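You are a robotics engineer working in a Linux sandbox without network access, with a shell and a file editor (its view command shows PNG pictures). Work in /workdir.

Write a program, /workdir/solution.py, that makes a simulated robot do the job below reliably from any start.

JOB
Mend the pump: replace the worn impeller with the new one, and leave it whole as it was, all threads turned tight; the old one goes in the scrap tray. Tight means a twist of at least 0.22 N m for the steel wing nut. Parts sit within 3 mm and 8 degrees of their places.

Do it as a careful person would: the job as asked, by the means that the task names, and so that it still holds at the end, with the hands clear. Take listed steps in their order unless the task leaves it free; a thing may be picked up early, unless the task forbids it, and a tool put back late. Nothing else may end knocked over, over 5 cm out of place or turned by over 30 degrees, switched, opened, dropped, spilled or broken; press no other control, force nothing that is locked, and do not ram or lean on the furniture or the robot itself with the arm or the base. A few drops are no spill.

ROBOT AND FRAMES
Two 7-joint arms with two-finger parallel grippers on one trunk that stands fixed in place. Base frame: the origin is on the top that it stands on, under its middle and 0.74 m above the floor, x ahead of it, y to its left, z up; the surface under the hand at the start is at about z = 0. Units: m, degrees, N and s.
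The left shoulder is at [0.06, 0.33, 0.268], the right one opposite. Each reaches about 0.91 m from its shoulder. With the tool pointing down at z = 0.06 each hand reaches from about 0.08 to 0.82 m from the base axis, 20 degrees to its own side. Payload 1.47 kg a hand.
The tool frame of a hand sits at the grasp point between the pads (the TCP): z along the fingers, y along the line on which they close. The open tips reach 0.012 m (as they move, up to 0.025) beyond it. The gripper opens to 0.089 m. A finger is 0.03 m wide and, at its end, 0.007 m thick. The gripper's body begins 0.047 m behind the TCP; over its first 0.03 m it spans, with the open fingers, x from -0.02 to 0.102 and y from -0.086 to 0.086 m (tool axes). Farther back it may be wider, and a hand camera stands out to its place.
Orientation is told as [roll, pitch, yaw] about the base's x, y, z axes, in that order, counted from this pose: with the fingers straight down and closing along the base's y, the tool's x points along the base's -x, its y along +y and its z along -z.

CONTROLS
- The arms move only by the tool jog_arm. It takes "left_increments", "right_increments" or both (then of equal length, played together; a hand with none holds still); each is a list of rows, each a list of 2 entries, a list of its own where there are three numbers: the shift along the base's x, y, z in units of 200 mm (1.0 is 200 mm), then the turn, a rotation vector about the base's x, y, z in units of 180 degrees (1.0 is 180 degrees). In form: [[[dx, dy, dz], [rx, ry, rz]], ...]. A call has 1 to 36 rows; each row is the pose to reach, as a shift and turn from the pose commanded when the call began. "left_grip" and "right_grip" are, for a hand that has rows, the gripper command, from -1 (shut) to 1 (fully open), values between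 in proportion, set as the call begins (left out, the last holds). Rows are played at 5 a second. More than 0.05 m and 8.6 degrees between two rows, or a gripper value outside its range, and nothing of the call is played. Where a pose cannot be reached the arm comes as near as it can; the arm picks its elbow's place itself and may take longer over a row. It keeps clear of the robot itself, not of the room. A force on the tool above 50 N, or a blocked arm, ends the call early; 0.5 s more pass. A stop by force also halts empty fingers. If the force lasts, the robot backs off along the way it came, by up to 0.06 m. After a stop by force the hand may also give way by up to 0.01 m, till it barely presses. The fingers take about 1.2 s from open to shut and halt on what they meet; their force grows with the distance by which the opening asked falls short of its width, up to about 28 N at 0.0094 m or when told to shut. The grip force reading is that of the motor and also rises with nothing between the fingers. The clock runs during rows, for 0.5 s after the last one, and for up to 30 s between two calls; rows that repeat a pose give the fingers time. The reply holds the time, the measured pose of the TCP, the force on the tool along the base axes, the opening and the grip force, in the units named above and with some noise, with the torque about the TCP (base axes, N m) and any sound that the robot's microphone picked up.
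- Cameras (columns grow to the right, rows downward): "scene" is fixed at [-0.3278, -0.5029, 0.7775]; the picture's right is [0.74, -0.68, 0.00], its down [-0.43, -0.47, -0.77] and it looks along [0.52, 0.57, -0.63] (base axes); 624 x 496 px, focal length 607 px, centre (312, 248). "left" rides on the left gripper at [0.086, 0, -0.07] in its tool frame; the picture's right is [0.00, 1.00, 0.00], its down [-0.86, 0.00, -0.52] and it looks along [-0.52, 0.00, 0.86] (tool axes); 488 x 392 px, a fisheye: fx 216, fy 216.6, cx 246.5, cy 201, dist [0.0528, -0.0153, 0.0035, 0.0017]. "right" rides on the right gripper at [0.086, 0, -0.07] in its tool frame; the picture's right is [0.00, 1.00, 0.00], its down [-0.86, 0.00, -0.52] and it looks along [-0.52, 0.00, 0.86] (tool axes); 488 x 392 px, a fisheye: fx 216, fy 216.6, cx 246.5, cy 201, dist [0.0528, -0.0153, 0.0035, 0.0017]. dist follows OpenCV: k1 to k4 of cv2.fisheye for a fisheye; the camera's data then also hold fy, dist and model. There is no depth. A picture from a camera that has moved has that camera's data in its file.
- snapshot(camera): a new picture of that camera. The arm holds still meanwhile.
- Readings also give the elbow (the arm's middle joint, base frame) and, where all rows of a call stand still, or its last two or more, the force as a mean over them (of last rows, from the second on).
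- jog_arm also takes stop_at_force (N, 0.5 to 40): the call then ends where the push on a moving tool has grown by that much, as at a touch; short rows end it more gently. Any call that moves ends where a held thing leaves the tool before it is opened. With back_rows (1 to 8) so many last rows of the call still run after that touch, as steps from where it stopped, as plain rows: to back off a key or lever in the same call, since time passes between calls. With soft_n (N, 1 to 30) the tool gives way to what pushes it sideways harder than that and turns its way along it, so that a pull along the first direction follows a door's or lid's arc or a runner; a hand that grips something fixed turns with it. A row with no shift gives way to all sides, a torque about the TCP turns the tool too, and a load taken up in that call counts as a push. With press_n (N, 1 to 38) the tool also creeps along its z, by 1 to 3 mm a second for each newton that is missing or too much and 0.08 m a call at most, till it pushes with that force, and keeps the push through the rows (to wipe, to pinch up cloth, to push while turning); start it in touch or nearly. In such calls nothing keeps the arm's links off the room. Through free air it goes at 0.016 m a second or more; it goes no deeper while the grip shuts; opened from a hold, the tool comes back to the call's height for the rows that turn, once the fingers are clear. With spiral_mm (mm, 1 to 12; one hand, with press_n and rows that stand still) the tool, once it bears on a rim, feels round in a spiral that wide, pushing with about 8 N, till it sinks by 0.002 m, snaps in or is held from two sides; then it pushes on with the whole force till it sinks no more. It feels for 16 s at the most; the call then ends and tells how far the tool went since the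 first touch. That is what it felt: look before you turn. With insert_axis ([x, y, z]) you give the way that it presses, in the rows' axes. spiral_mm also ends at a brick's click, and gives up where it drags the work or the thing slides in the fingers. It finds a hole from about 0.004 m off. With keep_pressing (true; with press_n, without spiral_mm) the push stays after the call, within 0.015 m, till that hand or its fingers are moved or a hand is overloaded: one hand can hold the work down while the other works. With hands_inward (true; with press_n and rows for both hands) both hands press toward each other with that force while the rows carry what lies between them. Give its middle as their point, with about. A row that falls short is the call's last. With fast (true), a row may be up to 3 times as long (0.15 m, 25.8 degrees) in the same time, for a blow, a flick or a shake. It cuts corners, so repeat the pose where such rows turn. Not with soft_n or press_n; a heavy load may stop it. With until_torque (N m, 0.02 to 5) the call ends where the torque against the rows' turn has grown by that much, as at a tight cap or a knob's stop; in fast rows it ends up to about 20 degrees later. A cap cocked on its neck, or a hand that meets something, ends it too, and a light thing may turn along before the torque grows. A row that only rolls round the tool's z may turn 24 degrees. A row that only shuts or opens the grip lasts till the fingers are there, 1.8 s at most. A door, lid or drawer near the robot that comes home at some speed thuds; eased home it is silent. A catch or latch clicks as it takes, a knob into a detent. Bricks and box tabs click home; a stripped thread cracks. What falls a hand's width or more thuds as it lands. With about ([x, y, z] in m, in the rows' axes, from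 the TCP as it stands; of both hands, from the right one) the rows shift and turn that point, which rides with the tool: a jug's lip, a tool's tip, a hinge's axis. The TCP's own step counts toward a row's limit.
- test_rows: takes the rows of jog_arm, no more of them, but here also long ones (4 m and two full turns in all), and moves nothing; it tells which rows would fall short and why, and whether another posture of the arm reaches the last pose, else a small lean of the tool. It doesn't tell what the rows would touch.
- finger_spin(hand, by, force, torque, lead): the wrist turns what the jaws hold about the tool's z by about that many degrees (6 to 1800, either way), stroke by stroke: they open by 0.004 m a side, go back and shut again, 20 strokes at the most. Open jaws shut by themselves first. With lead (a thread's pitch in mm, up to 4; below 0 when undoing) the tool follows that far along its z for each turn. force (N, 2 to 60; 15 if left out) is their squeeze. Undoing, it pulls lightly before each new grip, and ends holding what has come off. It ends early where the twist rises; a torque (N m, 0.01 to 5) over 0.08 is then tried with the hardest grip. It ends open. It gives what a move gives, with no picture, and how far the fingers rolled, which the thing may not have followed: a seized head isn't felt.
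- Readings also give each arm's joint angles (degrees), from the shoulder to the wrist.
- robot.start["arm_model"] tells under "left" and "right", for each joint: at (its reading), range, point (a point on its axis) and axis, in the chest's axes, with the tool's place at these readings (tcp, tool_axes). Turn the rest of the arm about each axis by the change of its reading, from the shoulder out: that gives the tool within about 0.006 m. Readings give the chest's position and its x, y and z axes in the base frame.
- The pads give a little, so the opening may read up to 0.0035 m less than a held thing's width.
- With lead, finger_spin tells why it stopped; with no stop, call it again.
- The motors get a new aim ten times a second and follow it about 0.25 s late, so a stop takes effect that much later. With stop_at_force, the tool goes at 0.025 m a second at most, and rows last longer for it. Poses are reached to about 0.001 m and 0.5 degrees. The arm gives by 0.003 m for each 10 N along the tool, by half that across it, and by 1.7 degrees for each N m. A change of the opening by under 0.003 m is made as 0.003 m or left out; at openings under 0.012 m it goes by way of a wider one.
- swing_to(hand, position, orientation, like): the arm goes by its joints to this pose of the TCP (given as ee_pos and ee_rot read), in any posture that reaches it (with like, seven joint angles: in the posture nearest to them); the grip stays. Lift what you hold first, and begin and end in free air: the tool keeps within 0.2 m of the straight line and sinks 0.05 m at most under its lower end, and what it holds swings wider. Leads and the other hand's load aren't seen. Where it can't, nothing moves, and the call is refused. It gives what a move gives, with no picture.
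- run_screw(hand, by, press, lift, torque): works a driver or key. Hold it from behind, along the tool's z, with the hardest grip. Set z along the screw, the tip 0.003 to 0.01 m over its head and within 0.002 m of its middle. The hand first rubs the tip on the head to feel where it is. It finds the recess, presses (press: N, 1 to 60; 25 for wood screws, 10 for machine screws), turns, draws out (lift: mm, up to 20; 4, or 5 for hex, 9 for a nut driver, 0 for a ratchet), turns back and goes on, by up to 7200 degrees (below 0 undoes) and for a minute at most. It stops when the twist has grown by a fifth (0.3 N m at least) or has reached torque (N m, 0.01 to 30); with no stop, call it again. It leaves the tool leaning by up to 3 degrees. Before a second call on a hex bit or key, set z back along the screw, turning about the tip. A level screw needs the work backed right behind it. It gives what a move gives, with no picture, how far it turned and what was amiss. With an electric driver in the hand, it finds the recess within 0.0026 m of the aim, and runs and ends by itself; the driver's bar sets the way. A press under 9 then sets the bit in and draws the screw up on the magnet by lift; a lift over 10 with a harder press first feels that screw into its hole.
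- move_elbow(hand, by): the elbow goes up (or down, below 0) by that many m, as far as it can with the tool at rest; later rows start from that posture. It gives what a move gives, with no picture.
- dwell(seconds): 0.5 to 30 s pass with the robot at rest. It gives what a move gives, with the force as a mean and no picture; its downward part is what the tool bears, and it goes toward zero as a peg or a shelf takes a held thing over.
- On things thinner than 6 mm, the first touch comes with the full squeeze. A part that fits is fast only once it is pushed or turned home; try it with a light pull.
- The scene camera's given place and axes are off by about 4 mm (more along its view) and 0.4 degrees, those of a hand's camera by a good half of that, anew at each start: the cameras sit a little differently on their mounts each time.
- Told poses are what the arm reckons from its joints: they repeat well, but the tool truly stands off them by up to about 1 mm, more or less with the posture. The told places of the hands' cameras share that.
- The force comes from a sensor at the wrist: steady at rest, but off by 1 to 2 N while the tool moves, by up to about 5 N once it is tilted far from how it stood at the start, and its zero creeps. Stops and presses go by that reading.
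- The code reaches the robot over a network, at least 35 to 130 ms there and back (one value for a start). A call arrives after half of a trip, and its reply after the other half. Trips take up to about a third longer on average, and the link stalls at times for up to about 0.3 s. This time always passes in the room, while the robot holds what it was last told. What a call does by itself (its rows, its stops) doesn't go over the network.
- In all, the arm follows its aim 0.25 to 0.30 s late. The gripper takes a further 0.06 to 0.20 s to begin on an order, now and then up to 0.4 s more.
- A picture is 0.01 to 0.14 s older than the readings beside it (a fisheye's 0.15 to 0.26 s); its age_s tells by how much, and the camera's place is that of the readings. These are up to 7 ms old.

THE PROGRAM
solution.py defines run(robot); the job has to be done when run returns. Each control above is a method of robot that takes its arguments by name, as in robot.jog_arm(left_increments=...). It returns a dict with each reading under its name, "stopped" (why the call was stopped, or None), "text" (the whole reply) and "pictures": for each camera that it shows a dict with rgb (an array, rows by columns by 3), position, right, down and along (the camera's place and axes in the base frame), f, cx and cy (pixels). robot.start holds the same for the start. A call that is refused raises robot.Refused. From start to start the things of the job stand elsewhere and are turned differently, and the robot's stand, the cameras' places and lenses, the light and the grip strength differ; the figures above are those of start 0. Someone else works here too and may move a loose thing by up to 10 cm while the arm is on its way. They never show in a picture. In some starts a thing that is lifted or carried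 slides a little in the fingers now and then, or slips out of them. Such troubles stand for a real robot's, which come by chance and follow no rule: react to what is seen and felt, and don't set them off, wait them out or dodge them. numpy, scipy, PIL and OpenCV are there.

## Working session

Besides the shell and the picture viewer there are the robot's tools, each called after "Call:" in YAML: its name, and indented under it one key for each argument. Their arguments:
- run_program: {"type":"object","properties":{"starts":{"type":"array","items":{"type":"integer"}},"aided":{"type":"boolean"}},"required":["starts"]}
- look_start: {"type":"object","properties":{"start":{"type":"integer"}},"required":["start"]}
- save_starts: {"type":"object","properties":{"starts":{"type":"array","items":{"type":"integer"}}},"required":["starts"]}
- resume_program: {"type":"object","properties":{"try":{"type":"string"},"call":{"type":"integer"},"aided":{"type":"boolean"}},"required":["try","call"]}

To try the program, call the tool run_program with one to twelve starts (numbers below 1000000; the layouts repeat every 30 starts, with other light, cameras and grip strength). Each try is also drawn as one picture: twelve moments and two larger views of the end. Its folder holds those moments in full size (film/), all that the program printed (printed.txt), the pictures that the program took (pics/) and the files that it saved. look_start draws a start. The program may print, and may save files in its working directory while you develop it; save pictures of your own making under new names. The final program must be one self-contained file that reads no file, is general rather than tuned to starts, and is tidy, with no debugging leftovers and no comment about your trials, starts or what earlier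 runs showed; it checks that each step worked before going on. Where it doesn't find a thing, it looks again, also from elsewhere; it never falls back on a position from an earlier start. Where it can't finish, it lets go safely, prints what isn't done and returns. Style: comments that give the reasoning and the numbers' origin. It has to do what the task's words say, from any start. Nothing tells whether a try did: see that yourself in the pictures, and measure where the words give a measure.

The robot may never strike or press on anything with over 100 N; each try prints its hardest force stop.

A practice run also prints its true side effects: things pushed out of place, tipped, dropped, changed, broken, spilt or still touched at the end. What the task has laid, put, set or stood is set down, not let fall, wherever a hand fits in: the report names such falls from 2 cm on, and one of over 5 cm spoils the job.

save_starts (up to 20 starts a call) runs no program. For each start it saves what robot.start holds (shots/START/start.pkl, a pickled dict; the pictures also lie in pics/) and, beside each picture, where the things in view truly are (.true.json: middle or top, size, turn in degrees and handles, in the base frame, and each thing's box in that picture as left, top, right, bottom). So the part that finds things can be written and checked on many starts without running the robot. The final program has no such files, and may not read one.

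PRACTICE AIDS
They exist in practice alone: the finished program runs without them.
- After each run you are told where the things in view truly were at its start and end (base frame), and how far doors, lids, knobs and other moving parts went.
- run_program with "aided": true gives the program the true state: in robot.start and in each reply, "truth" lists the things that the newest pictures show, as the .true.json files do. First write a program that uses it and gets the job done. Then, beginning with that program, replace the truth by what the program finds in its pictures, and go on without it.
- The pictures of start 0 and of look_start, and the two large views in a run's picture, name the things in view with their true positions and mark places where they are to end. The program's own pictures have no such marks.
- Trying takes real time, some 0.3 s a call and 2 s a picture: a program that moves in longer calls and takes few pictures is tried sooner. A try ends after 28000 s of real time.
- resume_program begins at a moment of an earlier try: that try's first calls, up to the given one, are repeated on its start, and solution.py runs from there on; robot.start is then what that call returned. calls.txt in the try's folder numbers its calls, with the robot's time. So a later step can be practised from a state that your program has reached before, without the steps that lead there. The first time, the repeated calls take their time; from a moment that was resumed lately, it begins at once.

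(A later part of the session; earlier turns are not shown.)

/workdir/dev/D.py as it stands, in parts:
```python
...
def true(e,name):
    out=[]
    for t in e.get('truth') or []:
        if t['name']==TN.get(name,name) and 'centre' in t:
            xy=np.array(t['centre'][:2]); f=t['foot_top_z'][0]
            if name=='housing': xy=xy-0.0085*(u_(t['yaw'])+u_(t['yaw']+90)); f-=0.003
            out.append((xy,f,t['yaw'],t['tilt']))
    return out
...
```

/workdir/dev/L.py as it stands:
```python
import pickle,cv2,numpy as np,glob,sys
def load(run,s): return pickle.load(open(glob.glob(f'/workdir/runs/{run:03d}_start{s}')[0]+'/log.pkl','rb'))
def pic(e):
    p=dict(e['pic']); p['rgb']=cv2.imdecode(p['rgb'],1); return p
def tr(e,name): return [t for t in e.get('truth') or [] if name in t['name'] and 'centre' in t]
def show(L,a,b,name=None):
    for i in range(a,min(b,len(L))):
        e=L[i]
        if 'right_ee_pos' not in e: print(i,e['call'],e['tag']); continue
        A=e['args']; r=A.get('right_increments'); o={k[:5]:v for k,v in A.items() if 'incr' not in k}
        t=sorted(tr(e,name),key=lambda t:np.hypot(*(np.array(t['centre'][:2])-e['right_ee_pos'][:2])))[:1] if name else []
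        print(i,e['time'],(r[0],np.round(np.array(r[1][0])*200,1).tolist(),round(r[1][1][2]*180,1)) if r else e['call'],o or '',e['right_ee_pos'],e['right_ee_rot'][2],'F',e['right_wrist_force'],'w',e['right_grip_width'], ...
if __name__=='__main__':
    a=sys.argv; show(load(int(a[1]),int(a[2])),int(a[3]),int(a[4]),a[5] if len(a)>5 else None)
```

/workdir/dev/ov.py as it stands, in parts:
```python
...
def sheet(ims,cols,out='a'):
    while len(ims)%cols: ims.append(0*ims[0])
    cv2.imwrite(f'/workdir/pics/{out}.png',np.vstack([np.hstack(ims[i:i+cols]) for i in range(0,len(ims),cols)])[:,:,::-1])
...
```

```bash
cd /workdir; cat > dev/g1.py <<'E'
from L import *
run=int(sys.argv[1])
for s in map(int,sys.argv[2:]):
    L=load(run,s); last=None
    for i,e in enumerate(L):
        g=tr(e,'gasket'); h=tr(e,'housing')
        if g or h:
            k=(g and (np.round(g[0]['centre'],3).tolist(),g[0]['tilt'],g[0]['yaw']), h and (np.round(h[0]['centre'],3).tolist(),h[0]['tilt']))
            if k!=last and 'housing' in e['tag'] or (last and g and last[0] and np.abs(np.array(k[0][0])-last[0][0]).max()>0.004): print(s,i,e['tag'],e.get('right_ee_pos'),k)
            if g: last=k
E
python dev/g1.py 20 17 29 | cut -c1-220; python - <<'E'
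import sys; sys.path.insert(0,'/workdir/dev')
from L import *
L=load(20,29)
print([t for e in L[:30] for t in tr(e,'gasket')][:1])
E
```

```text
17 317 take off the housing [0.1759, 0.0503, 0.1655] (([0.175, 0.05, 0.101], 0, -90.0), ([0.185, 0.042, 0.129], 0))
17 318 take off the housing [0.1756, 0.0497, 0.2483] (([0.175, 0.05, 0.184], 0, -90.0), ([0.185, 0.041, 0.212], 0))
17 319 take off the housing [0.1758, 0.05, 0.2693] (([0.175, 0.05, 0.205], 0, -90.0), ([0.185, 0.041, 0.233], 0))
17 320 take off the housing [0.2097, 0.2306, 0.2695] (([0.21, 0.23, 0.205], 0, -90.0), ([0.219, 0.222, 0.233], 0))
17 321 take off the housing [0.2103, 0.2301, 0.1312] (([0.216, 0.22, 0.002], 0, -91.0), ([0.22, 0.222, 0.094], 0))
17 322 take off the housing [0.2104, 0.2293, 0.0766] (([0.216, 0.22, 0.002], 0, -91.0), ([0.22, 0.221, 0.04], 0))
17 323 take off the housing [0.2103, 0.229, 0.0659] (([0.216, 0.22, 0.001], 0, -91.0), ([0.22, 0.22, 0.029], 0))
17 324 take off the housing [0.2105, 0.2291, 0.0661] (([0.216, 0.22, 0.002], 0, -91.0), ([0.22, 0.221, 0.029], 0))
17 456 put on the housing [0.2109, 0.2292, 0.0648] (([0.216, 0.22, 0.001], 0, -91.0), ([0.22, 0.221, 0.029], 0))
17 457 put on the housing [0.2111, 0.2283, 0.2693] (([0.216, 0.22, 0.001], 0, -91.0), ([0.22, 0.219, 0.233], 1))
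17 458 put on the housing [0.1747, 0.0513, 0.2706] (([0.216, 0.22, 0.001], 0, -91.0), ([0.184, 0.043, 0.234], 0))
17 459 put on the housing [0.1763, 0.0497, 0.2483] (([0.216, 0.22, 0.001], 0, -91.0), ([0.185, 0.041, 0.212], 0))
17 460 put on the housing [0.1757, 0.0513, 0.2486] (([0.216, 0.22, 0.001], 0, -91.0), ([0.185, 0.042, 0.212], 0))
17 461 put on the housing [0.175, 0.0501, 0.2473] (([0.216, 0.22, 0.001], 0, -91.0), ([0.184, 0.041, 0.211], 0))
17 462 put on the housing [0.1754, 0.051, 0.2482] (([0.216, 0.22, 0.001], 0, -91.0), ([0.185, 0.042, 0.212], 0))
17 463 put on the housing [0.1752, 0.0504, 0.1621] (([0.216, 0.22, 0.001], 0, -91.0), ([0.184, 0.042, 0.126], 0))
17 464 put on the housing [0.1751, 0.0505, 0.1622] (([0.216, 0.22, 0.001], 0, -91.0), ([0.185, 0.042, 0.126], 0))
29 317 take off the housing [0.1767, 0.0493, 0.1652] (([0.176, 0.05, 0.102], 0, -90.0), ([0.185, 0.042, 0.129], 0))
29 318 take off the housing [0.1774, 0.0491, 0.2481] (([0.176, 0.05, 0.102], 0, -90.0), ([0.186, 0.042, 0.212], 0))
29 319 take off the housing [0.177, 0.0489, 0.3489] (([0.176, 0.05, 0.102], 0, -90.0), ([0.186, 0.041, 0.313], 1))
29 320 take off the housing [0.2356, 0.2796, 0.3503] (([0.176, 0.05, 0.102], 0, -90.0), ([0.243, 0.273, 0.314], 0))
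29 323 take off the housing [0.236, 0.2811, 0.3486] (([0.176, 0.05, 0.102], 0, -90.0), ([0.244, 0.274, 0.312], 0))
29 324 take off the housing [0.2397, 0.2996, 0.1296] (([0.176, 0.05, 0.102], 0, -90.0), ([0.248, 0.292, 0.093], 0))
29 325 take off the housing [0.2395, 0.2999, 0.0771] (([0.176, 0.05, 0.102], 0, -90.0), ([0.247, 0.292, 0.041], 0))
29 326 take off the housing [0.2399, 0.2995, 0.0626] (([0.176, 0.05, 0.102], 0, -90.0), ([0.248, 0.292, 0.026], 0))
29 347 take off the housing [0.2417, 0.3006, 0.0654] (([0.176, 0.05, 0.102], 0, -90.0), ([0.249, 0.292, 0.026], 0))
29 348 take off the housing [0.2394, 0.2996, 0.1296] (([0.176, 0.05, 0.102], 0, -90.0), ([0.247, 0.291, 0.09], 0))
29 349 take off the housing [0.2397, 0.2992, 0.0764] (([0.176, 0.05, 0.102], 0, -90.0), ([0.247, 0.29, 0.037], 0))
29 350 take off the housing [0.2396, 0.2993, 0.066] (([0.176, 0.05, 0.102], 0, -90.0), ([0.247, 0.29, 0.026], 0))
29 351 take off the housing [0.2397, 0.2994, 0.0662] (([0.176, 0.05, 0.102], 0, -90.0), ([0.247, 0.291, 0.026], 0))
29 472 put on the housing [0.2402, 0.2989, 0.065] (([0.176, 0.05, 0.102], 0, -90.0), ([0.248, 0.291, 0.026], 0))
29 473 put on the housing [0.2399, 0.2973, 0.3202] (([0.176, 0.05, 0.102], 0, -90.0), ([0.247, 0.291, 0.281], 1))
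29 474 put on the housing [0.2402, 0.2991, 0.1296] (([0.176, 0.05, 0.102], 0, -90.0), ([0.248, 0.292, 0.091], 0))
29 475 put on the housing [0.2401, 0.299, 0.0772] (([0.176, 0.05, 0.102], 0, -90.0), ([0.248, 0.291, 0.038], 0))
29 476 put on the housing [0.2404, 0.2992, 0.0649] (([0.176, 0.05, 0.102], 0, -90.0), ([0.248, 0.292, 0.026], 0))
29 494 put on the housing [0.2417, 0.3005, 0.0648] (([0.176, 0.05, 0.102], 0, -90.0), ([0.249, 0.292, 0.026], 0))
29 495 put on the housing [0.2411, 0.2994, 0.3139] (([0.176, 0.05, 0.102], 0, -90.0), ([0.248, 0.291, 0.275], 0))
29 496 put on the housing [0.2422, 0.3001, 0.1296] (([0.176, 0.05, 0.102], 0, -90.0), ([0.25, 0.291, 0.091], 0))
29 497 put on the housing [0.2425, 0.3004, 0.0768] (([0.176, 0.05, 0.102], 0, -90.0), ([0.25, 0.292, 0.038], 0))
29 498 put on the housing [0.2419, 0.3006, 0.0647] (([0.176, 0.05, 0.102], 0, -90.0), ([0.25, 0.292, 0.026], 0))
29 519 put on the housing [0.2431, 0.3005, 0.065] (([0.176, 0.05, 0.102], 0, -90.0), ([0.251, 0.293, 0.026], 0))
29 520 put on the housing [0.2427, 0.2989, 0.3135] (([0.176, 0.05, 0.102], 0, -90.0), ([0.25, 0.292, 0.275], 0))
29 521 put on the housing [0.2428, 0.3006, 0.1296] (([0.176, 0.05, 0.102], 0, -90.0), ([0.251, 0.293, 0.09], 0))
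29 522 put on the housing [0.2427, 0.3011, 0.0773] (([0.176, 0.05, 0.102], 0, -90.0), ([0.251, 0.293, 0.038], 0))
29 523 put on the housing [0.2429, 0.3008, 0.0652] (([0.176, 0.05, 0.102], 0, -90.0), ([0.251, 0.293, 0.026], 0))
29 541 put on the housing [0.2445, 0.3018, 0.0655] (([0.176, 0.05, 0.102], 0, -90.0), ([0.252, 0.293, 0.026], 0))
29 542 put on the housing [0.2441, 0.3006, 0.3098] (([0.176, 0.05, 0.102], 0, -90.0), ([0.251, 0.292, 0.271], 0))
29 543 put on the housing [0.2449, 0.3016, 0.1292] (([0.176, 0.05, 0.102], 0, -90.0), ([0.253, 0.293, 0.09], 0))
29 544 put on the housing [0.2444, 0.3018, 0.0771] (([0.176, 0.05, 0.102], 0, -90.0), ([0.252, 0.293, 0.038], 0))
29 545 put on the housing [0.2445, 0.3021, 0.0652] (([0.176, 0.05, 0.102], 0, -90.0), ([0.252, 0.293, 0.026], 0))
[{'name': 'pump gasket', 'centre': [0.175, 0.05, 0.101], 'size': [0.112, 0.112, 0.003], 'yaw': -90.0, 'tilt': 0, 'foot_top_z': [0.1, 0.103]}]
```

```bash
cd /workdir; cat > dev/pp.py <<'E'
from L import *
import ov
def get(run,s,i):
    L=load(run,s)
    while 'pic' not in L[i]: i+=1
    return i,L[i]
if __name__=='__main__':
    ims=[]; k=float(sys.argv[1]); cols=int(sys.argv[2])
    for a in sys.argv[3:]:
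        run,s,i=map(int,a.split(':')); i,e=get(run,s,i); im=pic(e)['rgb']
        im=(255*(im/255)**0.75).astype(np.uint8)
        im=cv2.resize(im,None,fx=k,fy=k,interpolation=cv2.INTER_CUBIC); cv2.putText(im,f'{s}:{i} {e["tag"]}',(5,18),0,0.6,(255,255,0),1); ims.append(im)
    ov.sheet(ims,cols)
E
python dev/pp.py 1.3 3 20:17:325 20:17:468 20:29:355 20:29:400 20:17:400 20:18:446; grep -n "" runs/020_start17/steps.txt | sed -n 24,50p | cut -c1-120
```

```text
24:330/546s   see housing [0.211, 0.2284, 0.0, -0.0668] 1.39 True
25:330/546s take off the impeller cap [0.1756, 0.0502] 0.36
26:335/552s   see impeller cap [0.1757, 0.0505, 0.139, 0.0] 2.19 True
27:353/576s   see impeller cap [0.5203, -0.2097, 0.0, 0.4] 2.74 True
28:353/576s put the worn impeller in the tray [0.1758, 0.0505] 0.1
29:360/584s   see worn impeller [0.1752, 0.0499, 0.112, -29.6572] 1.31 True
30:380/612s   see worn impeller [0.2979, -0.192, 0.004, -29.9665] 1.39 True
31:380/612s see that the shaft is bare [0.1755, 0.05] 0.14
32:385/618s   see motor [0.1754, 0.0504, 0.0, 0.0] 1.95 True
33:385/618s put on the new impeller [0.1758, 0.0504] -0.36
34:400/625s   see new impeller [0.1367, -0.2029, 0.0, 19.9005] 1.9 True
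35:418/653s   see new impeller [0.1755, 0.0498, 0.112, 29.8812] 1.78 True
36:418/653s put on the impeller cap [0.1754, 0.0499] 0.35
37:425/661s   see impeller cap [0.5199, -0.2094, 0.0, 0.4] 2.66 True
38:445/691s   see impeller cap [0.1752, 0.0506, 0.139, 0.0] 1.44 True
39:445/691s put on the housing [0.1753, 0.0505] 0.3
40:451/697s   see housing [0.2112, 0.2285, 0.0, 0.0154] 1.43 True
41:469/724s   see housing [0.1759, 0.0514, 0.1, 0.0] 1.86 True
42:469/724s put on the wear ring [0.1758, 0.0509] -0.09
43:476/732s   see wear ring [0.451, -0.2609, 0.0, -0.5] 2.23 True
44:482/740s Trouble: the fingers shut to 0.0 m, not on the wear ring
45:490/751s   see housing [0.176, 0.0516, 0.1, 0.0] 1.91 True
46:497/759s   see wear ring [0.4636, -0.2778, 0.0, -0.5] 0.27 False
47:507/769s   see wear ring [0.4896, -0.2285, 0.0, 0.0] 2.27 True
48:523/812s   see wear ring [0.1754, 0.0512, 0.148, 0.0] 1.81 True
49:523/812s put on the strainer [0.1753, 0.0507] 0.4
50:530/819s   see strainer [0.4402, -0.1093, 0.0, 0.0598] 1.37 True
```

View /workdir/pics/a.png

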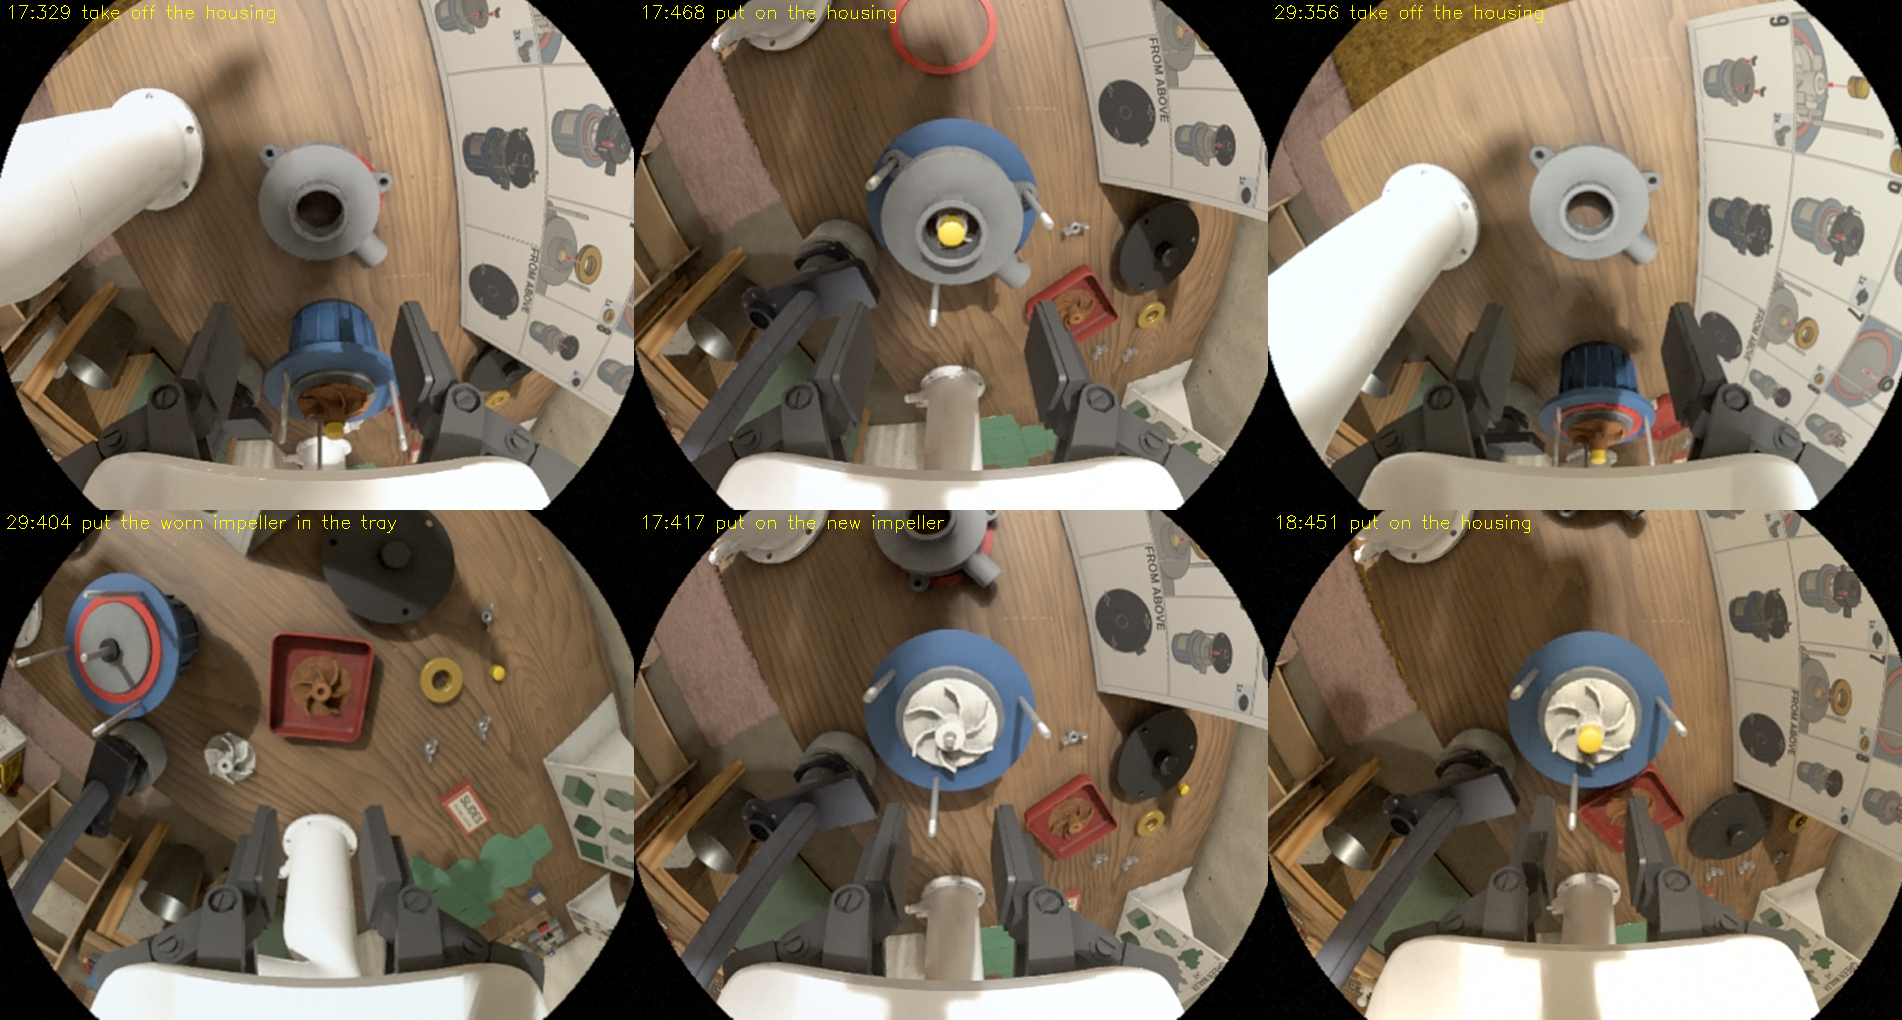

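```bash
cd /workdir; python dev/L.py 20 17 315 325 | cut -c1-230; echo; python dev/L.py 20 29 313 322 | cut -c1-250; echo; python dev/L.py 20 18 438 447 gasket | cut -c1-260; cat > dev/g2.py <<'E'
from D import *
for run in (19,20):
  for d in sorted(glob.glob(f'/workdir/runs/{run:03d}_start*')):
    s=int(d.split('start')[1]); L=load(run,s); o=[]; last=None
    for i,e in enumerate(L):
        g=tr(e,'gasket'); h=true(e,'housing')
        if g and h:
            off=np.linalg.norm(np.array(g[0]['centre'][:2])-h[0][0]); dz=h[0][1]-g[0]['foot_top_z'][0]
            st=('att' if off<0.003 and abs(dz)<0.003 else 'sep',h[0][1]>0.115 )
            if st[0]!=last and (st[0]=='sep' or st[1]): o.append((i,st[0],round(h[0][1],3),round(off,3),g[0]['foot_top_z'][0])); last=st[0]
    print(run,s,o)
E
python dev/g2.py | sed 's/np.float64//g'
```

```text
315 524.1 (2, [-0.5, 1.2, -49.5], -0.0)  [0.1757, 0.0504, 0.2098] -106.1 F [-0.8, 0.3, 0.1] w 0.0665 
316 526.5 (9, [-0.1, -0.3, -44.8], 0.0) {'stop_': 5} [0.1756, 0.0503, 0.1654] -106.1 F [-0.5, 0.5, -0.1] w 0.0665 
317 528.6 (1, [0.0, 0.0, 0.0], 0.0) {'right': -1} [0.1759, 0.0503, 0.1655] -106.1 F [-0.6, 0.3, 0.2] w 0.0496 
318 532.6 (17, [0.0, 0.0, 82.5], 0.0) {'stop_': 20} [0.1756, 0.0497, 0.2483] -106.1 F [-0.5, 0.3, -2.1] w 0.0496 
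319 533.6 (1, [0.0, 0.0, 21.7], -0.0)  [0.1758, 0.05, 0.2693] -106.1 F [-0.3, 1.1, -1.8] w 0.0496 
320 535.2 (5, [34.2, 180.0, 0.7], 0.1)  [0.2097, 0.2306, 0.2695] -106.0 F [-0.7, 0.6, -1.7] w 0.0496 
321 536.6 (4, [0.3, -0.6, -139.5], 0.0)  [0.2103, 0.2301, 0.1312] -106.0 F [-0.7, 0.4, -1.6] w 0.0496 
322 539.4 (10, [-0.0, -0.0, -54.2], 0.0) {'stop_': 4} [0.2104, 0.2293, 0.0766] -106.0 F [-0.6, 0.5, -1.6] w 0.0496 
323 541.5 (9, [-0.0, -0.0, -16.6], 0.0) {'stop_': 2.5} [0.2103, 0.229, 0.0659] -106.0 F [-0.7, 0.5, -1.7] w 0.0496 [' the force on the tool chang']
324 542.8 (1, [0.0, 0.0, 0.0], 0.0) {'right': 0.4831460674157304} [0.2105, 0.2291, 0.0661] -106.1 F [-0.7, 0.5, 0.0] w 0.066 

313 snapshot take off the housing
314 520.3 (2, [0.7, -0.3, -50.1], 0.0)  [0.1774, 0.0497, 0.2101] -106.4 F [-0.2, -0.5, -0.1] w 0.0664 
315 522.9 (10, [-0.3, -0.4, -45.1], 0.0) {'stop_': 5} [0.1767, 0.0496, 0.165] -106.4 F [-0.2, -0.2, 0.0] w 0.0664 
316 523.8 (1, [0.3, -0.2, 0.0], 0.0)  [0.1773, 0.049, 0.1649] -106.4 F [-0.6, -0.5, 0.1] w 0.0664 
317 525.8 (1, [0.0, 0.0, 0.0], 0.0) {'right': -1} [0.1767, 0.0493, 0.1652] -106.5 F [-2.4, 1.3, 0.0] w 0.0496 
318 529.8 (17, [0.0, 0.0, 82.8], 0.0) {'stop_': 20} [0.1774, 0.0491, 0.2481] -106.5 F [-0.5, -0.4, -1.8] w 0.0496 
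319 531.0 (3, [0.0, 0.0, 101.9], -0.0)  [0.177, 0.0489, 0.3489] -106.6 F [-0.3, -0.3, -1.8] w 0.0496 
320 533.1 (7, [63.0, 251.1, 1.1], 0.1)  [0.2356, 0.2796, 0.3503] -106.7 F [-0.1, -0.2, -1.9] w 0.0496 ['right hand out of reach, app']
321 533.9 (1, [4.4, 20.4, -0.3], 0.2)  [0.2354, 0.2799, 0.3502] -106.6 F [-0.1, -0.1, -1.9] w 0.0496 ['right hand out of reach, app']

438 696.4 (7, [65.0, 251.1, -30.8], 0.2)  [0.2396, 0.3011, 0.2308] -106.8 F [0.1, 0.1, 0.3] w 0.066  ([0.238, 0.301], 0.0, -90.0, 0)
439 697.2 (1, [0.4, -0.7, -27.8], 0.2)  [0.2399, 0.2998, 0.2028] -106.7 F [0.1, 0.2, 0.1] w 0.066  ([0.238, 0.301], 0.0, -90.0, 0)
440 698.3 dwell {'secon': 0.5} [0.2396, 0.2998, 0.202] -106.7 F [0.2, 0.1, -0.2] w 0.066  ([0.238, 0.301], 0.0, -90.0, 0)
441 snapshot put on the housing
442 699.8 (3, [-1.5, 0.6, -92.0], -0.0)  [0.2386, 0.3004, 0.11] -106.7 F [0.3, 0.3, 0.2] w 0.066  ([0.238, 0.301], 0.0, -90.0, 0)
443 702.4 (10, [-0.5, -0.0, -45.0], 0.0) {'stop_': 5} [0.2379, 0.3007, 0.0647] -106.8 F [0.0, 0.2, -0.2] w 0.066  ([0.238, 0.301], 0.0, -90.0, 0)
444 704.4 (1, [0.0, 0.0, 0.0], 0.0) {'right': -1} [0.238, 0.3005, 0.0653] -106.4 F [-0.2, 0.2, -0.2] w 0.0497  ([0.238, 0.301], 0.0, -90.0, 0)
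445 706.3 (6, [0.0, 0.0, 204.7], 0.0)  [0.2376, 0.2999, 0.2694] -106.4 F [-0.2, 0.3, -0.4] w 0.032 ['heard: thud', ' the held thing left the too'] ([0.257, 0.31], 0.0, -96.0, 0)
446 708.2 (1, [0.0, 0.0, 0.0], 0.0) {'right': 0.4831460674157304} [0.238, 0.2999, 0.2695] -106.4 F [-0.2, 0.2, 0.0] w 0.066  ([0.257, 0.31], 0.0, -96.0, 0)
19 11 [(322, 'att', 0.182, (0.001), 0.182)]
19 12 [(325, 'att', 0.182, (0.001), 0.182)]
19 13 [(323, 'att', 0.184, (0.001), 0.184)]
19 14 [(323, 'att', 0.182, (0.001), 0.182)]
19 16 [(330, 'att', 0.183, (0.001), 0.183)]
19 19 [(324, 'att', 0.183, (0.001), 0.183)]
19 20 [(347, 'att', 0.184, (0.001), 0.184)]
19 22 [(331, 'att', 0.183, (0.001), 0.183)]
19 26 [(335, 'att', 0.185, (0.001), 0.185)]
19 28 [(319, 'att', 0.183, (0.001), 0.183)]
19 7 []
19 9 [(321, 'att', 0.182, (0.001), 0.182)]
20 1 [(380, 'att', 0.182, (0.001), 0.182)]
20 15 [(327, 'att', 0.184, (0.001), 0.184)]
20 17 [(318, 'att', 0.182, (0.002), 0.182), (321, 'sep', 0.065, (0.011), 0.0)]
20 18 [(320, 'att', 0.183, (0.001), 0.183), (445, 'sep', 0.0, (0.009), 0.0)]
20 2 [(325, 'att', 0.183, (0.001), 0.183)]
20 21 [(325, 'att', 0.183, (0.001), 0.183)]
20 23 [(321, 'att', 0.184, (0.001), 0.184)]
20 24 [(323, 'att', 0.183, (0.001), 0.183)]
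20 25 [(318, 'att', 0.182, (0.001), 0.182)]
20 27 [(314, 'att', 0.183, (0.001), 0.183), (540, 'sep', 0.245, (0.001), 0.0)]
20 29 [(318, 'sep', 0.183, (0.002), 0.1)]
20 3 [(326, 'att', 0.184, (0.001), 0.184)]
```

```bash
cd /workdir; python - <<'E'
import sys; sys.path.insert(0,'dev')
from L import *
L=load(20,29); print(L[320]['text'], L[320]['right_joint angles'], L[320]['right_elbow'])
L=load(20,27)
for i in (538,539,540,562,563,564,565): show(L,i,i+1,'gasket')
L=load(20,25); print('25 cap')
show(L,417,424,'cap')
print('25 nut'); show(L,575,583,'nut')
E
grep -n "" runs/020_start25/steps.txt | grep -E "cap|first" | cut -c1-120 | head -24; python dev/pp.py 1.2 3 20:25:417 20:25:575 20:23:755
```

```text
['right hand out of reach, approached as far as the arm can: row 7 (row 7: the arm is stretched; short by 0.022 m and 0.0 degrees)'] [65.3, 49.9, 35.3, 25.3, -27.6, 108.4, 7.1] [0.1369, -0.089, 0.4241]
538 817.0 (10, [-0.0, 0.3, -45.2], 0.0) {'stop_': 5} [0.2388, 0.3024, 0.065] -107.0 F [-1.1, -0.4, 0.1] w 0.0661  ([0.24, 0.301], 0.0, -91.0, 0)
539 818.9 (1, [0.0, 0.0, 0.0], 0.0) {'right': -1} [0.2393, 0.3021, 0.0649] -107.0 F [-1.0, -0.5, 0.0] w 0.0496  ([0.24, 0.301], 0.0, -91.0, 0)
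540 821.1 (8, [0.0, 0.0, 285.1], 0.0)  [0.2388, 0.3018, 0.3102] -107.0 F [-1.0, -0.4, -2.2] w 0.0496 ['right hand out of reach, app'] ([0.239, 0.3], 0.0, -91.0, 0)
562 853.3 (1, [0.0, 0.0, 0.0], 0.0) {'right': -1} [0.2387, 0.3025, 0.0646] -107.6 F [-0.7, -0.4, 0.0] w 0.0496  ([0.239, 0.3], 0.0, -91.0, 0)
563 856.2 (8, [0.0, 0.0, 285.4], 0.0)  [0.2382, 0.3009, 0.3138] -107.6 F [-1.0, -0.1, -2.1] w 0.0496 ['right hand out of reach, app'] ([0.239, 0.299], 0.0, -91.0, 0)
564 857.9 (5, [0.4, 1.7, -183.8], 0.0)  [0.2382, 0.3033, 0.1305] -107.6 F [-0.9, -0.4, -1.4] w 0.0496  ([0.239, 0.299], 0.0, -91.0, 0)
565 860.7 (9, [-0.0, -0.0, -53.5], 0.0) {'stop_': 4} [0.2382, 0.3025, 0.076] -107.6 F [-1.0, -0.3, -1.6] w 0.0496  ([0.239, 0.299], 0.0, -91.0, 0)
25 cap
417 669.0 (14, [345.0, -389.6, -0.5], -7.2)  [0.5207, -0.3398, 0.309] -114.0 F [0.9, 0.2, -0.4] w 0.0324  ([0.52, -0.339], 0.0, -90.0, 0)
418 670.8 (6, [-0.2, 0.3, -222.5], -0.1)  [0.5205, -0.3391, 0.0874] -114.1 F [1.1, 0.3, -0.4] w 0.0324  ([0.52, -0.339], 0.0, -90.0, 0)
419 671.9 dwell {'secon': 0.5} [0.5205, -0.3389, 0.0871] -114.1 F [0.9, 0.3, -0.1] w 0.0324  ([0.52, -0.339], 0.0, -90.0, 0)
420 snapshot put on the impeller cap
421 672.8 (1, [0.2, -1.1, -14.6], -0.0)  [0.5205, -0.3403, 0.0721] -114.1 F [0.7, 0.2, -0.1] w 0.0324  ([0.52, -0.339], 0.0, -90.0, 0)
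422 674.7 (9, [0.2, 0.3, -44.6], 0.0) {'stop_': 5} [0.5213, -0.3405, 0.0526] -114.1 F [0.7, 0.3, 0.2] w 0.0324 [' the force on the tool chang'] ([0.52, -0.339], 0.0, -90.0, 0)
423 677.1 (5, [0.0, 0.0, 177.4], -0.0)  [0.5208, -0.3404, 0.2292] -114.1 F [0.8, -0.1, -0.5] w 0.0324  ([0.52, -0.339], 0.0, -90.0, 0)
25 nut
575 snapshot put on the first wing nut
576 904.4 (2, [0.8, -0.1, -22.2], 14.7)  [0.211, 0.3103, 0.0731] -105.0 F [0.5, 0.6, 0.8] w 0.0416  ([0.209, 0.31], 0.0, -105.0, 0)
577 906.4 (9, [-0.7, -0.1, -44.6], 0.0) {'stop_': 5} [0.2112, 0.3104, 0.0454] -105.0 F [0.6, 0.5, 0.3] w 0.0416 ['right hand out of reach, app'] ([0.209, 0.31], 0.0, -105.0, 0)
578 907.2 (1, [-0.6, -0.1, -11.8], 0.1)  [0.2112, 0.3103, 0.0455] -105.0 F [0.6, 0.3, 0.3] w 0.0416 ['right hand out of reach, app'] ([0.209, 0.31], 0.0, -105.0, 0)
579 908.0 (1, [-0.6, -0.0, -11.9], 0.1)  [0.2113, 0.3103, 0.0455] -105.0 F [0.5, 0.5, 0.1] w 0.0416 ['right hand out of reach, app'] ([0.209, 0.31], 0.0, -105.0, 0)
580 908.9 (1, [-0.7, -0.0, -11.9], 0.1)  [0.2112, 0.3103, 0.0455] -105.0 F [0.5, 0.5, 0.1] w 0.0416 ['right hand out of reach, app'] ([0.209, 0.31], 0.0, -105.0, 0)
581 910.3 (1, [0.0, 0.0, 0.0], 0.0) {'right': -1} [0.2113, 0.3103, 0.0455] -105.0 F [0.5, 0.5, 0.1] w 0.0  ([0.209, 0.31], 0.0, -105.0, 0)
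582 911.9 (1, [0.0, 0.0, 0.0], 0.0) {'right': -0.05617977528089879} [0.2112, 0.3103, 0.0455] -105.0 F [0.4, 0.5, 0.2] w 0.0416  ([0.209, 0.31], 0.0, -105.0, 0)
7:33/53s take off the first wing nut [0.1758, 0.0498] -0.04
8:37/62s   see first wing nut [0.2374, 0.0503, 0.167, 89.9543] 1.3 True
9:113/186s   see first wing nut [0.2103, 0.31, 0.0, -104.5465] 1.76 True
25:330/544s take off the impeller cap [0.1761, 0.0497] 0.16
26:336/551s   see impeller cap [0.1759, 0.0498, 0.139, 0.0] 2.1 True
27:351/573s   see impeller cap [0.5205, -0.3395, 0.0, 0.5] 2.67 True
37:414/663s put on the impeller cap [0.1761, 0.0497] 0.15
38:421/672s   see impeller cap [0.5207, -0.34, 0.0, 0.5] 1.52 True
39:423/675s Trouble: the fingers met something on their way to the impeller cap
41:437/694s   see impeller cap [0.5206, -0.3404, 0.0, 0.5] 2.13 True
42:439/697s Trouble: the fingers met something on their way to the impeller cap
44:453/716s   see impeller cap [0.521, -0.3398, 0.0, 0.5] 2.47 True
45:455/719s Trouble: the fingers met something on their way to the impeller cap
47:469/738s   see impeller cap [0.5208, -0.3397, 0.0, 0.5] 2.47 True
48:491/771s   see impeller cap [0.1761, 0.0498, 0.139, 0.0] 1.39 True
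59:569/895s put on the first wing nut [0.1763, 0.0487] -0.88
60:576/902s   see first wing nut [0.2103, 0.3102, 0.0, -104.8979] 1.82 True
61:582/910s Trouble: the fingers shut to 0.0 m, not on the first wing nut
63:595/926s   see first wing nut [0.21, 0.3101, 0.0, -104.4564] 1.84 True
64:601/933s Trouble: the fingers shut to 0.0 m, not on the first wing nut
66:614/946s   see first wing nut [0.21, 0.3101, 0.0, -104.3682] 1.76 True
67:620/953s Trouble: the fingers shut to 0.0 m, not on the first wing nut
69:633/968s   see first wing nut [0.2103, 0.3102, 0.0, -104.3682] 1.71 True
70:639/976s Trouble: the fingers shut to 0.0 m, not on the first wing nut
```

View /workdir/pics/a.png

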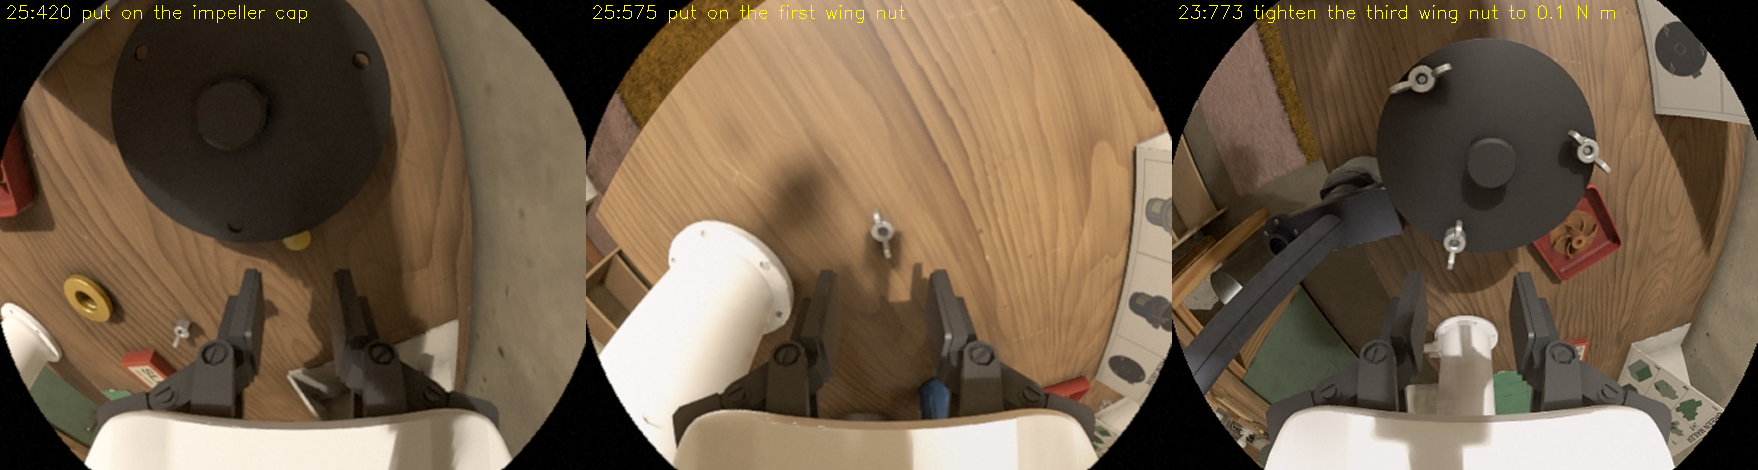

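```bash
cd /workdir; cat > dev/mv.py <<'E'
from D import *
import re
run=int(sys.argv[1])
for d in sorted(glob.glob(f'/workdir/runs/{run:03d}_start*')):
    s=int(d.split('start')[1]); L=load(run,s); last={}
    if len(sys.argv)>2 and str(s) not in sys.argv[2:]: continue
    for i,e in enumerate(L):
        cur={}
        for t in e.get('truth') or []:
            if 'centre' in t and 'top' not in t.get('kind',''): cur.setdefault(t['name'],[]).append(t)
        for n,ts in cur.items():
            if n in last and 'right_ee_pos' in e:
                for t in ts:
                    c=np.array(t['centre']); p=min(last[n],key=lambda u:np.linalg.norm(c-u['centre'])); dd=np.linalg.norm(c-p['centre'])
                    lim=0.0025 if 'motor' in n else 0.008
                    if dd>lim and len(ts)<=len(last[n]) and (np.linalg.norm(c[:2]-e['right_ee_pos'][:2])>0.025 or 'motor' in n or e['right_ee_pos'][2]-c[2]>0.06) and not('gasket' in n):
                        print(s,i,e['tag'],'|',n,p['centre'],'->',t['centre'],round(t['yaw']-p['yaw']),t['tilt'],'hand',np.round(e['right_ee_pos'],2))
            last[n]=ts if len(ts)>=len(last.get(n,[])) else last[n]
E
python dev/mv.py 20 | cut -c1-200; python - <<'E'
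import sys; sys.path.insert(0,'dev')
from L import *
L=load(20,25); print(L[578]['text'], L[578]['right_joint angles'], L[578]['right_elbow'])
for i in range(100,112):
    if 'right_elbow' in L[i]: e=L[i]
print(e['right_ee_pos'],e['right_joint angles'],e['right_elbow'])
E
```

```text
1 181 take off the second wing nut | steel wing nut [0.4, -0.289, 0.01] -> [0.339, -0.232, 0.007] 307 122 hand [ 0.38 -0.15  0.31]
17 477 put on the wear ring | wear ring [0.451, -0.261, 0.007] -> [0.49, -0.229, 0.007] 0 0 hand [ 0.45 -0.26  0.03]
18 445 put on the housing | pump housing [0.247, 0.293, 0.029] -> [0.256, 0.298, 0.029] -5 0 hand [0.24 0.3  0.27]
23 658 put on the third wing nut | pump strainer [0.176, 0.05, 0.164] -> [0.174, 0.042, 0.164] -1 0 hand [ 0.14 -0.01  0.2 ]
23 658 put on the third wing nut | steel wing nut [0.238, 0.049, 0.178] -> [0.236, 0.041, 0.178] -1 0 hand [ 0.14 -0.01  0.2 ]
23 658 put on the third wing nut | pump motor [0.176, 0.05, 0.088] -> [0.174, 0.042, 0.088] -1 0 hand [ 0.14 -0.01  0.2 ]
23 738 tighten the second wing nut to 0.1 N m | pump motor [0.173, 0.042, 0.088] -> [0.17, 0.043, 0.088] -3 0 hand [0.14 0.1  0.19]
24 583 put on the first wing nut | steel wing nut [0.35, -0.399, 0.01] -> [0.387, -0.355, 0.01] -1 0 hand [ 0.35 -0.4   0.07]
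24 584 put on the first wing nut | steel wing nut [0.387, -0.355, 0.01] -> [0.409, -0.33, 0.01] -1 0 hand [ 0.35 -0.4   0.03]
25 418 put on the impeller cap | pump strainer [0.43, -0.249, 0.025] -> [0.483, -0.252, 0.025] 0 0 hand [ 0.52 -0.34  0.09]
25 419 put on the impeller cap | pump strainer [0.483, -0.252, 0.025] -> [0.527, -0.255, 0.025] -1 0 hand [ 0.52 -0.34  0.09]
25 470 put on the impeller cap | pump strainer [0.53, -0.249, 0.025] -> [0.526, -0.269, 0.055] 5 48 hand [ 0.52 -0.34  0.03]
25 472 put on the impeller cap | pump strainer [0.525, -0.269, 0.055] -> [0.529, -0.248, 0.025] -6 0 hand [ 0.52 -0.34  0.03]
["right hand out of reach, approached as far as the arm can: row 1 (row 1: the arm would meet the robot's body; short by 0.012 m and 0.0 degrees)"] [95.3, 52.8, -28.0, 74.3, 25.9, 59.2, -11.6] [0.061, -0.067, 0.4079]
[0.21, 0.311, 0.0971] [64.5, 46.6, 18.7, 72.8, -14.9, 63.1, 24.1] [0.151, -0.1, 0.4329]
```

```bash
cd /workdir; echo 23; python dev/L.py 20 23 648 662 nut | cut -c1-235; echo 21;  python dev/L.py 20 21 588 598 nut | cut -c1-235; echo 24;  python dev/L.py 20 24 524 539 strainer | cut -c1-235
```

```text
23
648 966.7 (1, [0.2, -0.5, 0.4], -0.0)  [0.4807, -0.21, 0.0291] -139.5 F [-0.1, 0.3, 0.4] w 0.0419  ([0.478, -0.21], 0.0, -139.0, 0)
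649 967.5 (1, [-0.5, 0.1, -0.4], -0.0)  [0.4793, -0.2104, 0.0282] -139.5 F [-0.1, 0.2, 0.4] w 0.0419  ([0.478, -0.21], 0.0, -139.0, 0)
650 968.3 (1, [0.5, 0.3, 0.2], -0.0)  [0.4798, -0.2088, 0.0291] -139.5 F [0.0, 0.4, 0.4] w 0.0419  ([0.478, -0.21], 0.0, -139.0, 0)
651 969.7 (1, [0.0, 0.0, 0.0], 0.0) {'right': -1} [0.4801, -0.209, 0.0291] -139.7 F [0.1, 0.2, 0.6] w 0.0149  ([0.478, -0.21], 0.0, -139.0, 0)
652 971.5 (6, [0.0, 0.0, 204.4], -0.0)  [0.48, -0.2099, 0.2338] -139.8 F [0.3, 0.1, 0.5] w 0.0149  ([0.478, -0.21], 0.204, -139.0, 1)
653 976.1 (20, [-334.8, 206.0, -0.3], 145.2)  [0.1449, -0.0036, 0.2326] 5.6 F [0.0, 0.1, 0.3] w 0.0145  ([0.146, -0.004], 0.203, 19.0, 0)
654 976.9 (1, [0.3, -0.3, -21.1], -0.2)  [0.146, -0.004, 0.2118] 5.0 F [-0.1, 0.5, 0.3] w 0.0145  ([0.147, -0.004], 0.182, 18.0, 1)
655 977.6 (1, [-0.5, 0.1, -0.2], 0.2)  [0.1449, -0.0035, 0.2113] 5.6 F [-0.2, 0.4, 0.6] w 0.0145  ([0.146, -0.004], 0.182, 19.0, 1)
656 978.4 (1, [0.2, -0.3, 0.1], -0.2)  [0.1453, -0.0037, 0.2114] 5.2 F [0.0, 0.4, 0.4] w 0.0145  ([0.146, -0.004], 0.182, 18.0, 0)
657 979.9 (5, [-0.0, -0.0, -13.9], 0.0) {'stop_': 4} [0.1455, -0.0033, 0.2031] 5.2 F [1.9, 0.8, 0.5] w 0.0145 [' the force on the tool chang'] ([0.144, -0.004], 0.174, 24.0, 0)
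658 997.1 (2, [0.0, 0.0, 0.0], 0.0) {'press': 8, 'spira': 3, 'inser': [0, 0, -1]} [0.1427, -0.0107, 0.202] 4.7 F [-1.4, 6.3, 1.4] w 0.0139 ['the right tool went since th'] ([0.142, -0.011], 0.173, 24.0, 1)
659 998.2 (2, [-0.0, -0.0, -4.5], 0.0) {'stop_': 4} [0.1427, -0.0109, 0.2021] 4.7 F [-0.6, 4.6, -0.5] w 0.0139 [' the force on the tool chang'] ([0.142, -0.011], 0.173, 24.0, 1)
660 999.1 (2, [-0.0, -0.0, -0.5], 0.0)  [0.1427, -0.0108, 0.2023] 4.8 F [-0.8, 7.9, 0.2] w 0.0139  ([0.142, -0.011], 0.174, 24.0, 1)
661 1001.7 (10, [-0.0, -0.0, -0.6], -220.0) {'until': 0.15} [0.1419, -0.0112, 0.2016] 145.0 F [-4.7, 6.7, 0.2] w 0.0139  ([0.142, -0.012], 0.172, 164.0, 0)
21
588 966.0 (17, [-141.0, -59.1, 0.7], 125.5)  [0.1402, 0.0533, 0.3136] 8.2 F [0.5, -0.6, -0.6] w 0.0144  ([0.142, 0.054], 0.285, -10.0, 0)
589 967.3 (3, [-0.4, 0.3, -102.1], 0.1)  [0.1405, 0.0533, 0.2114] 8.0 F [0.4, -0.5, -0.4] w 0.0144  ([0.142, 0.054], 0.183, -10.0, 0)
590 968.1 (1, [-0.5, 0.2, 0.1], 0.2)  [0.139, 0.0539, 0.2114] 8.0 F [0.4, -0.6, -0.6] w 0.0144  ([0.141, 0.054], 0.183, -10.0, 0)
591 969.0 (1, [0.6, -0.2, 0.1], 0.2)  [0.1406, 0.0542, 0.2113] 8.5 F [0.3, -0.6, -0.7] w 0.0144  ([0.142, 0.054], 0.183, -10.0, 0)
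592 969.8 (1, [-0.6, -0.4, 0.1], -0.2)  [0.14, 0.0533, 0.2122] 8.5 F [0.4, -0.7, -0.6] w 0.0144  ([0.142, 0.053], 0.184, -10.0, 0)
593 971.4 (5, [-0.0, -0.0, -14.7], 0.0) {'stop_': 4} [0.1387, 0.0534, 0.2024] 8.6 F [-1.5, -1.0, -0.7] w 0.0144 [' the force on the tool chang'] ([0.14, 0.054], 0.174, -9.0, 0)
594 972.5 (2, [-0.0, -0.0, -0.5], 0.0)  [0.1397, 0.0537, 0.2035] 8.5 F [0.3, -0.7, -0.7] w 0.0144  ([0.141, 0.054], 0.175, -9.0, 0)
595 975.2 (10, [-0.0, -0.0, -0.6], -220.0) {'until': 0.15} [0.1397, 0.0532, 0.2026] 148.5 F [0.5, -0.8, -0.7] w 0.0139  ([0.139, 0.054], 0.174, 130.0, 1)
596 976.5 (3, [0.0, 0.0, 3.0], 0.0) {'stop_': 3} [0.1399, 0.0533, 0.2056] 148.7 F [0.4, -0.6, -0.6] w 0.0139  ([0.139, 0.054], 0.177, 130.0, 1)
597 977.7 (3, [0.0, 0.0, 3.0], 0.0) {'stop_': 3} [0.1398, 0.0532, 0.2087] 148.7 F [0.3, -0.6, -0.6] w 0.0139  ([0.139, 0.054], 0.18, 130.0, 1)
24
524 825.0 dwell {'secon': 0.5} [0.4305, -0.2772, 0.1803] -142.6 F [0.3, -0.2, 0.3] w 0.0496  ([0.429, -0.279], 0.0, -90.0, 0)
525 snapshot put on the strainer
526 826.5 (2, [0.4, -1.6, -78.3], 0.0)  [0.4309, -0.2794, 0.1019] -142.7 F [0.4, -0.3, 0.3] w 0.0496  ([0.429, -0.279], 0.0, -90.0, 0)
527 829.0 (9, [0.0, 0.6, -44.9], 0.0) {'stop_': 5} [0.431, -0.2788, 0.057] -142.7 F [0.5, 0.0, 0.4] w 0.0496  ([0.429, -0.279], 0.0, -90.0, 0)
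528 830.7 (1, [0.0, 0.0, 0.0], 0.0) {'right': -1} [0.431, -0.2788, 0.0571] -142.6 F [0.8, -0.3, 0.4] w 0.0296  ([0.429, -0.279], 0.0, -90.0, 0)
529 833.0 (8, [0.0, 0.0, 284.9], 0.0)  [0.4304, -0.2785, 0.3418] -142.6 F [0.4, -0.3, -0.9] w 0.0296  ([0.429, -0.279], 0.284, -90.0, 0)
530 835.8 (10, [-253.9, 276.6, 0.2], 3.9)  [0.1767, -0.0018, 0.3419] -138.5 F [0.1, -0.3, -1.0] w 0.0296  ([0.175, -0.003], 0.284, -86.0, 0)
531 837.4 (4, [-0.2, -0.1, -125.9], -0.2)  [0.1769, -0.0023, 0.2159] -138.6 F [0.3, -0.4, -1.1] w 0.0296  ([0.175, -0.004], 0.158, -86.0, 0)
532 838.3 (1, [-0.3, 0.3, 0.1], -0.0)  [0.1768, -0.0022, 0.2162] -138.5 F [0.4, -0.1, -1.1] w 0.0296  ([0.175, -0.004], 0.159, -86.0, 0)
533 840.0 (9, [-0.0, -0.0, -24.2], 0.0) {'stop_': 4} [0.1763, -0.0015, 0.2086] -138.5 F [0.3, 0.0, 0.8] w 0.0296 [' the force on the tool chang'] ([0.175, -0.003], 0.151, -86.0, 0)
534 857.3 (2, [0.0, 0.0, 0.0], 0.0) {'press': 8, 'spira': 3, 'inser': [0, 0, -1]} [0.1758, -0.001, 0.2079] -138.9 F [4.4, -7.1, 9.7] w 0.0296 ['the right tool went since th'] ([0.174, -0.002], 0.151, -85.0, 0)
535 858.4 (6, [-0.0, -0.0, -15.9], 0.0) {'stop_': 4} [0.1752, -0.0001, 0.2079] -138.9 F [0.6, -0.9, 1.9] w 0.0296 [' the force on the tool chang'] ([0.173, -0.002], 0.151, -85.0, 0)
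536 868.7 (2, [0.0, 0.0, 0.0], 0.0) {'press': 8, 'spira': 3, 'inser': [0, 0, -1]} [0.1706, -0.0015, 0.2034] -139.4 F [-0.1, -0.6, 0.3] w 0.0296 ['the right tool went since th', ' it sank and bears again, or'] ([0.17, 0.001], 0.131, -84
537 869.9 (4, [-0.0, -0.0, -11.4], 0.0) {'stop_': 4} [0.171, -0.0014, 0.2033] -139.5 F [0.0, -0.6, 0.5] w 0.0296 [' the force on the tool chang'] ([0.17, 0.001], 0.131, -84.0, 9)
538 871.1 (3, [0.0, 0.0, 12.7], 0.0) {'stop_': 20} [0.1709, -0.0019, 0.2159] -139.5 F [0.2, -0.4, -1.0] w 0.0296  ([0.17, 0.0], 0.144, -84.0, 9)
```

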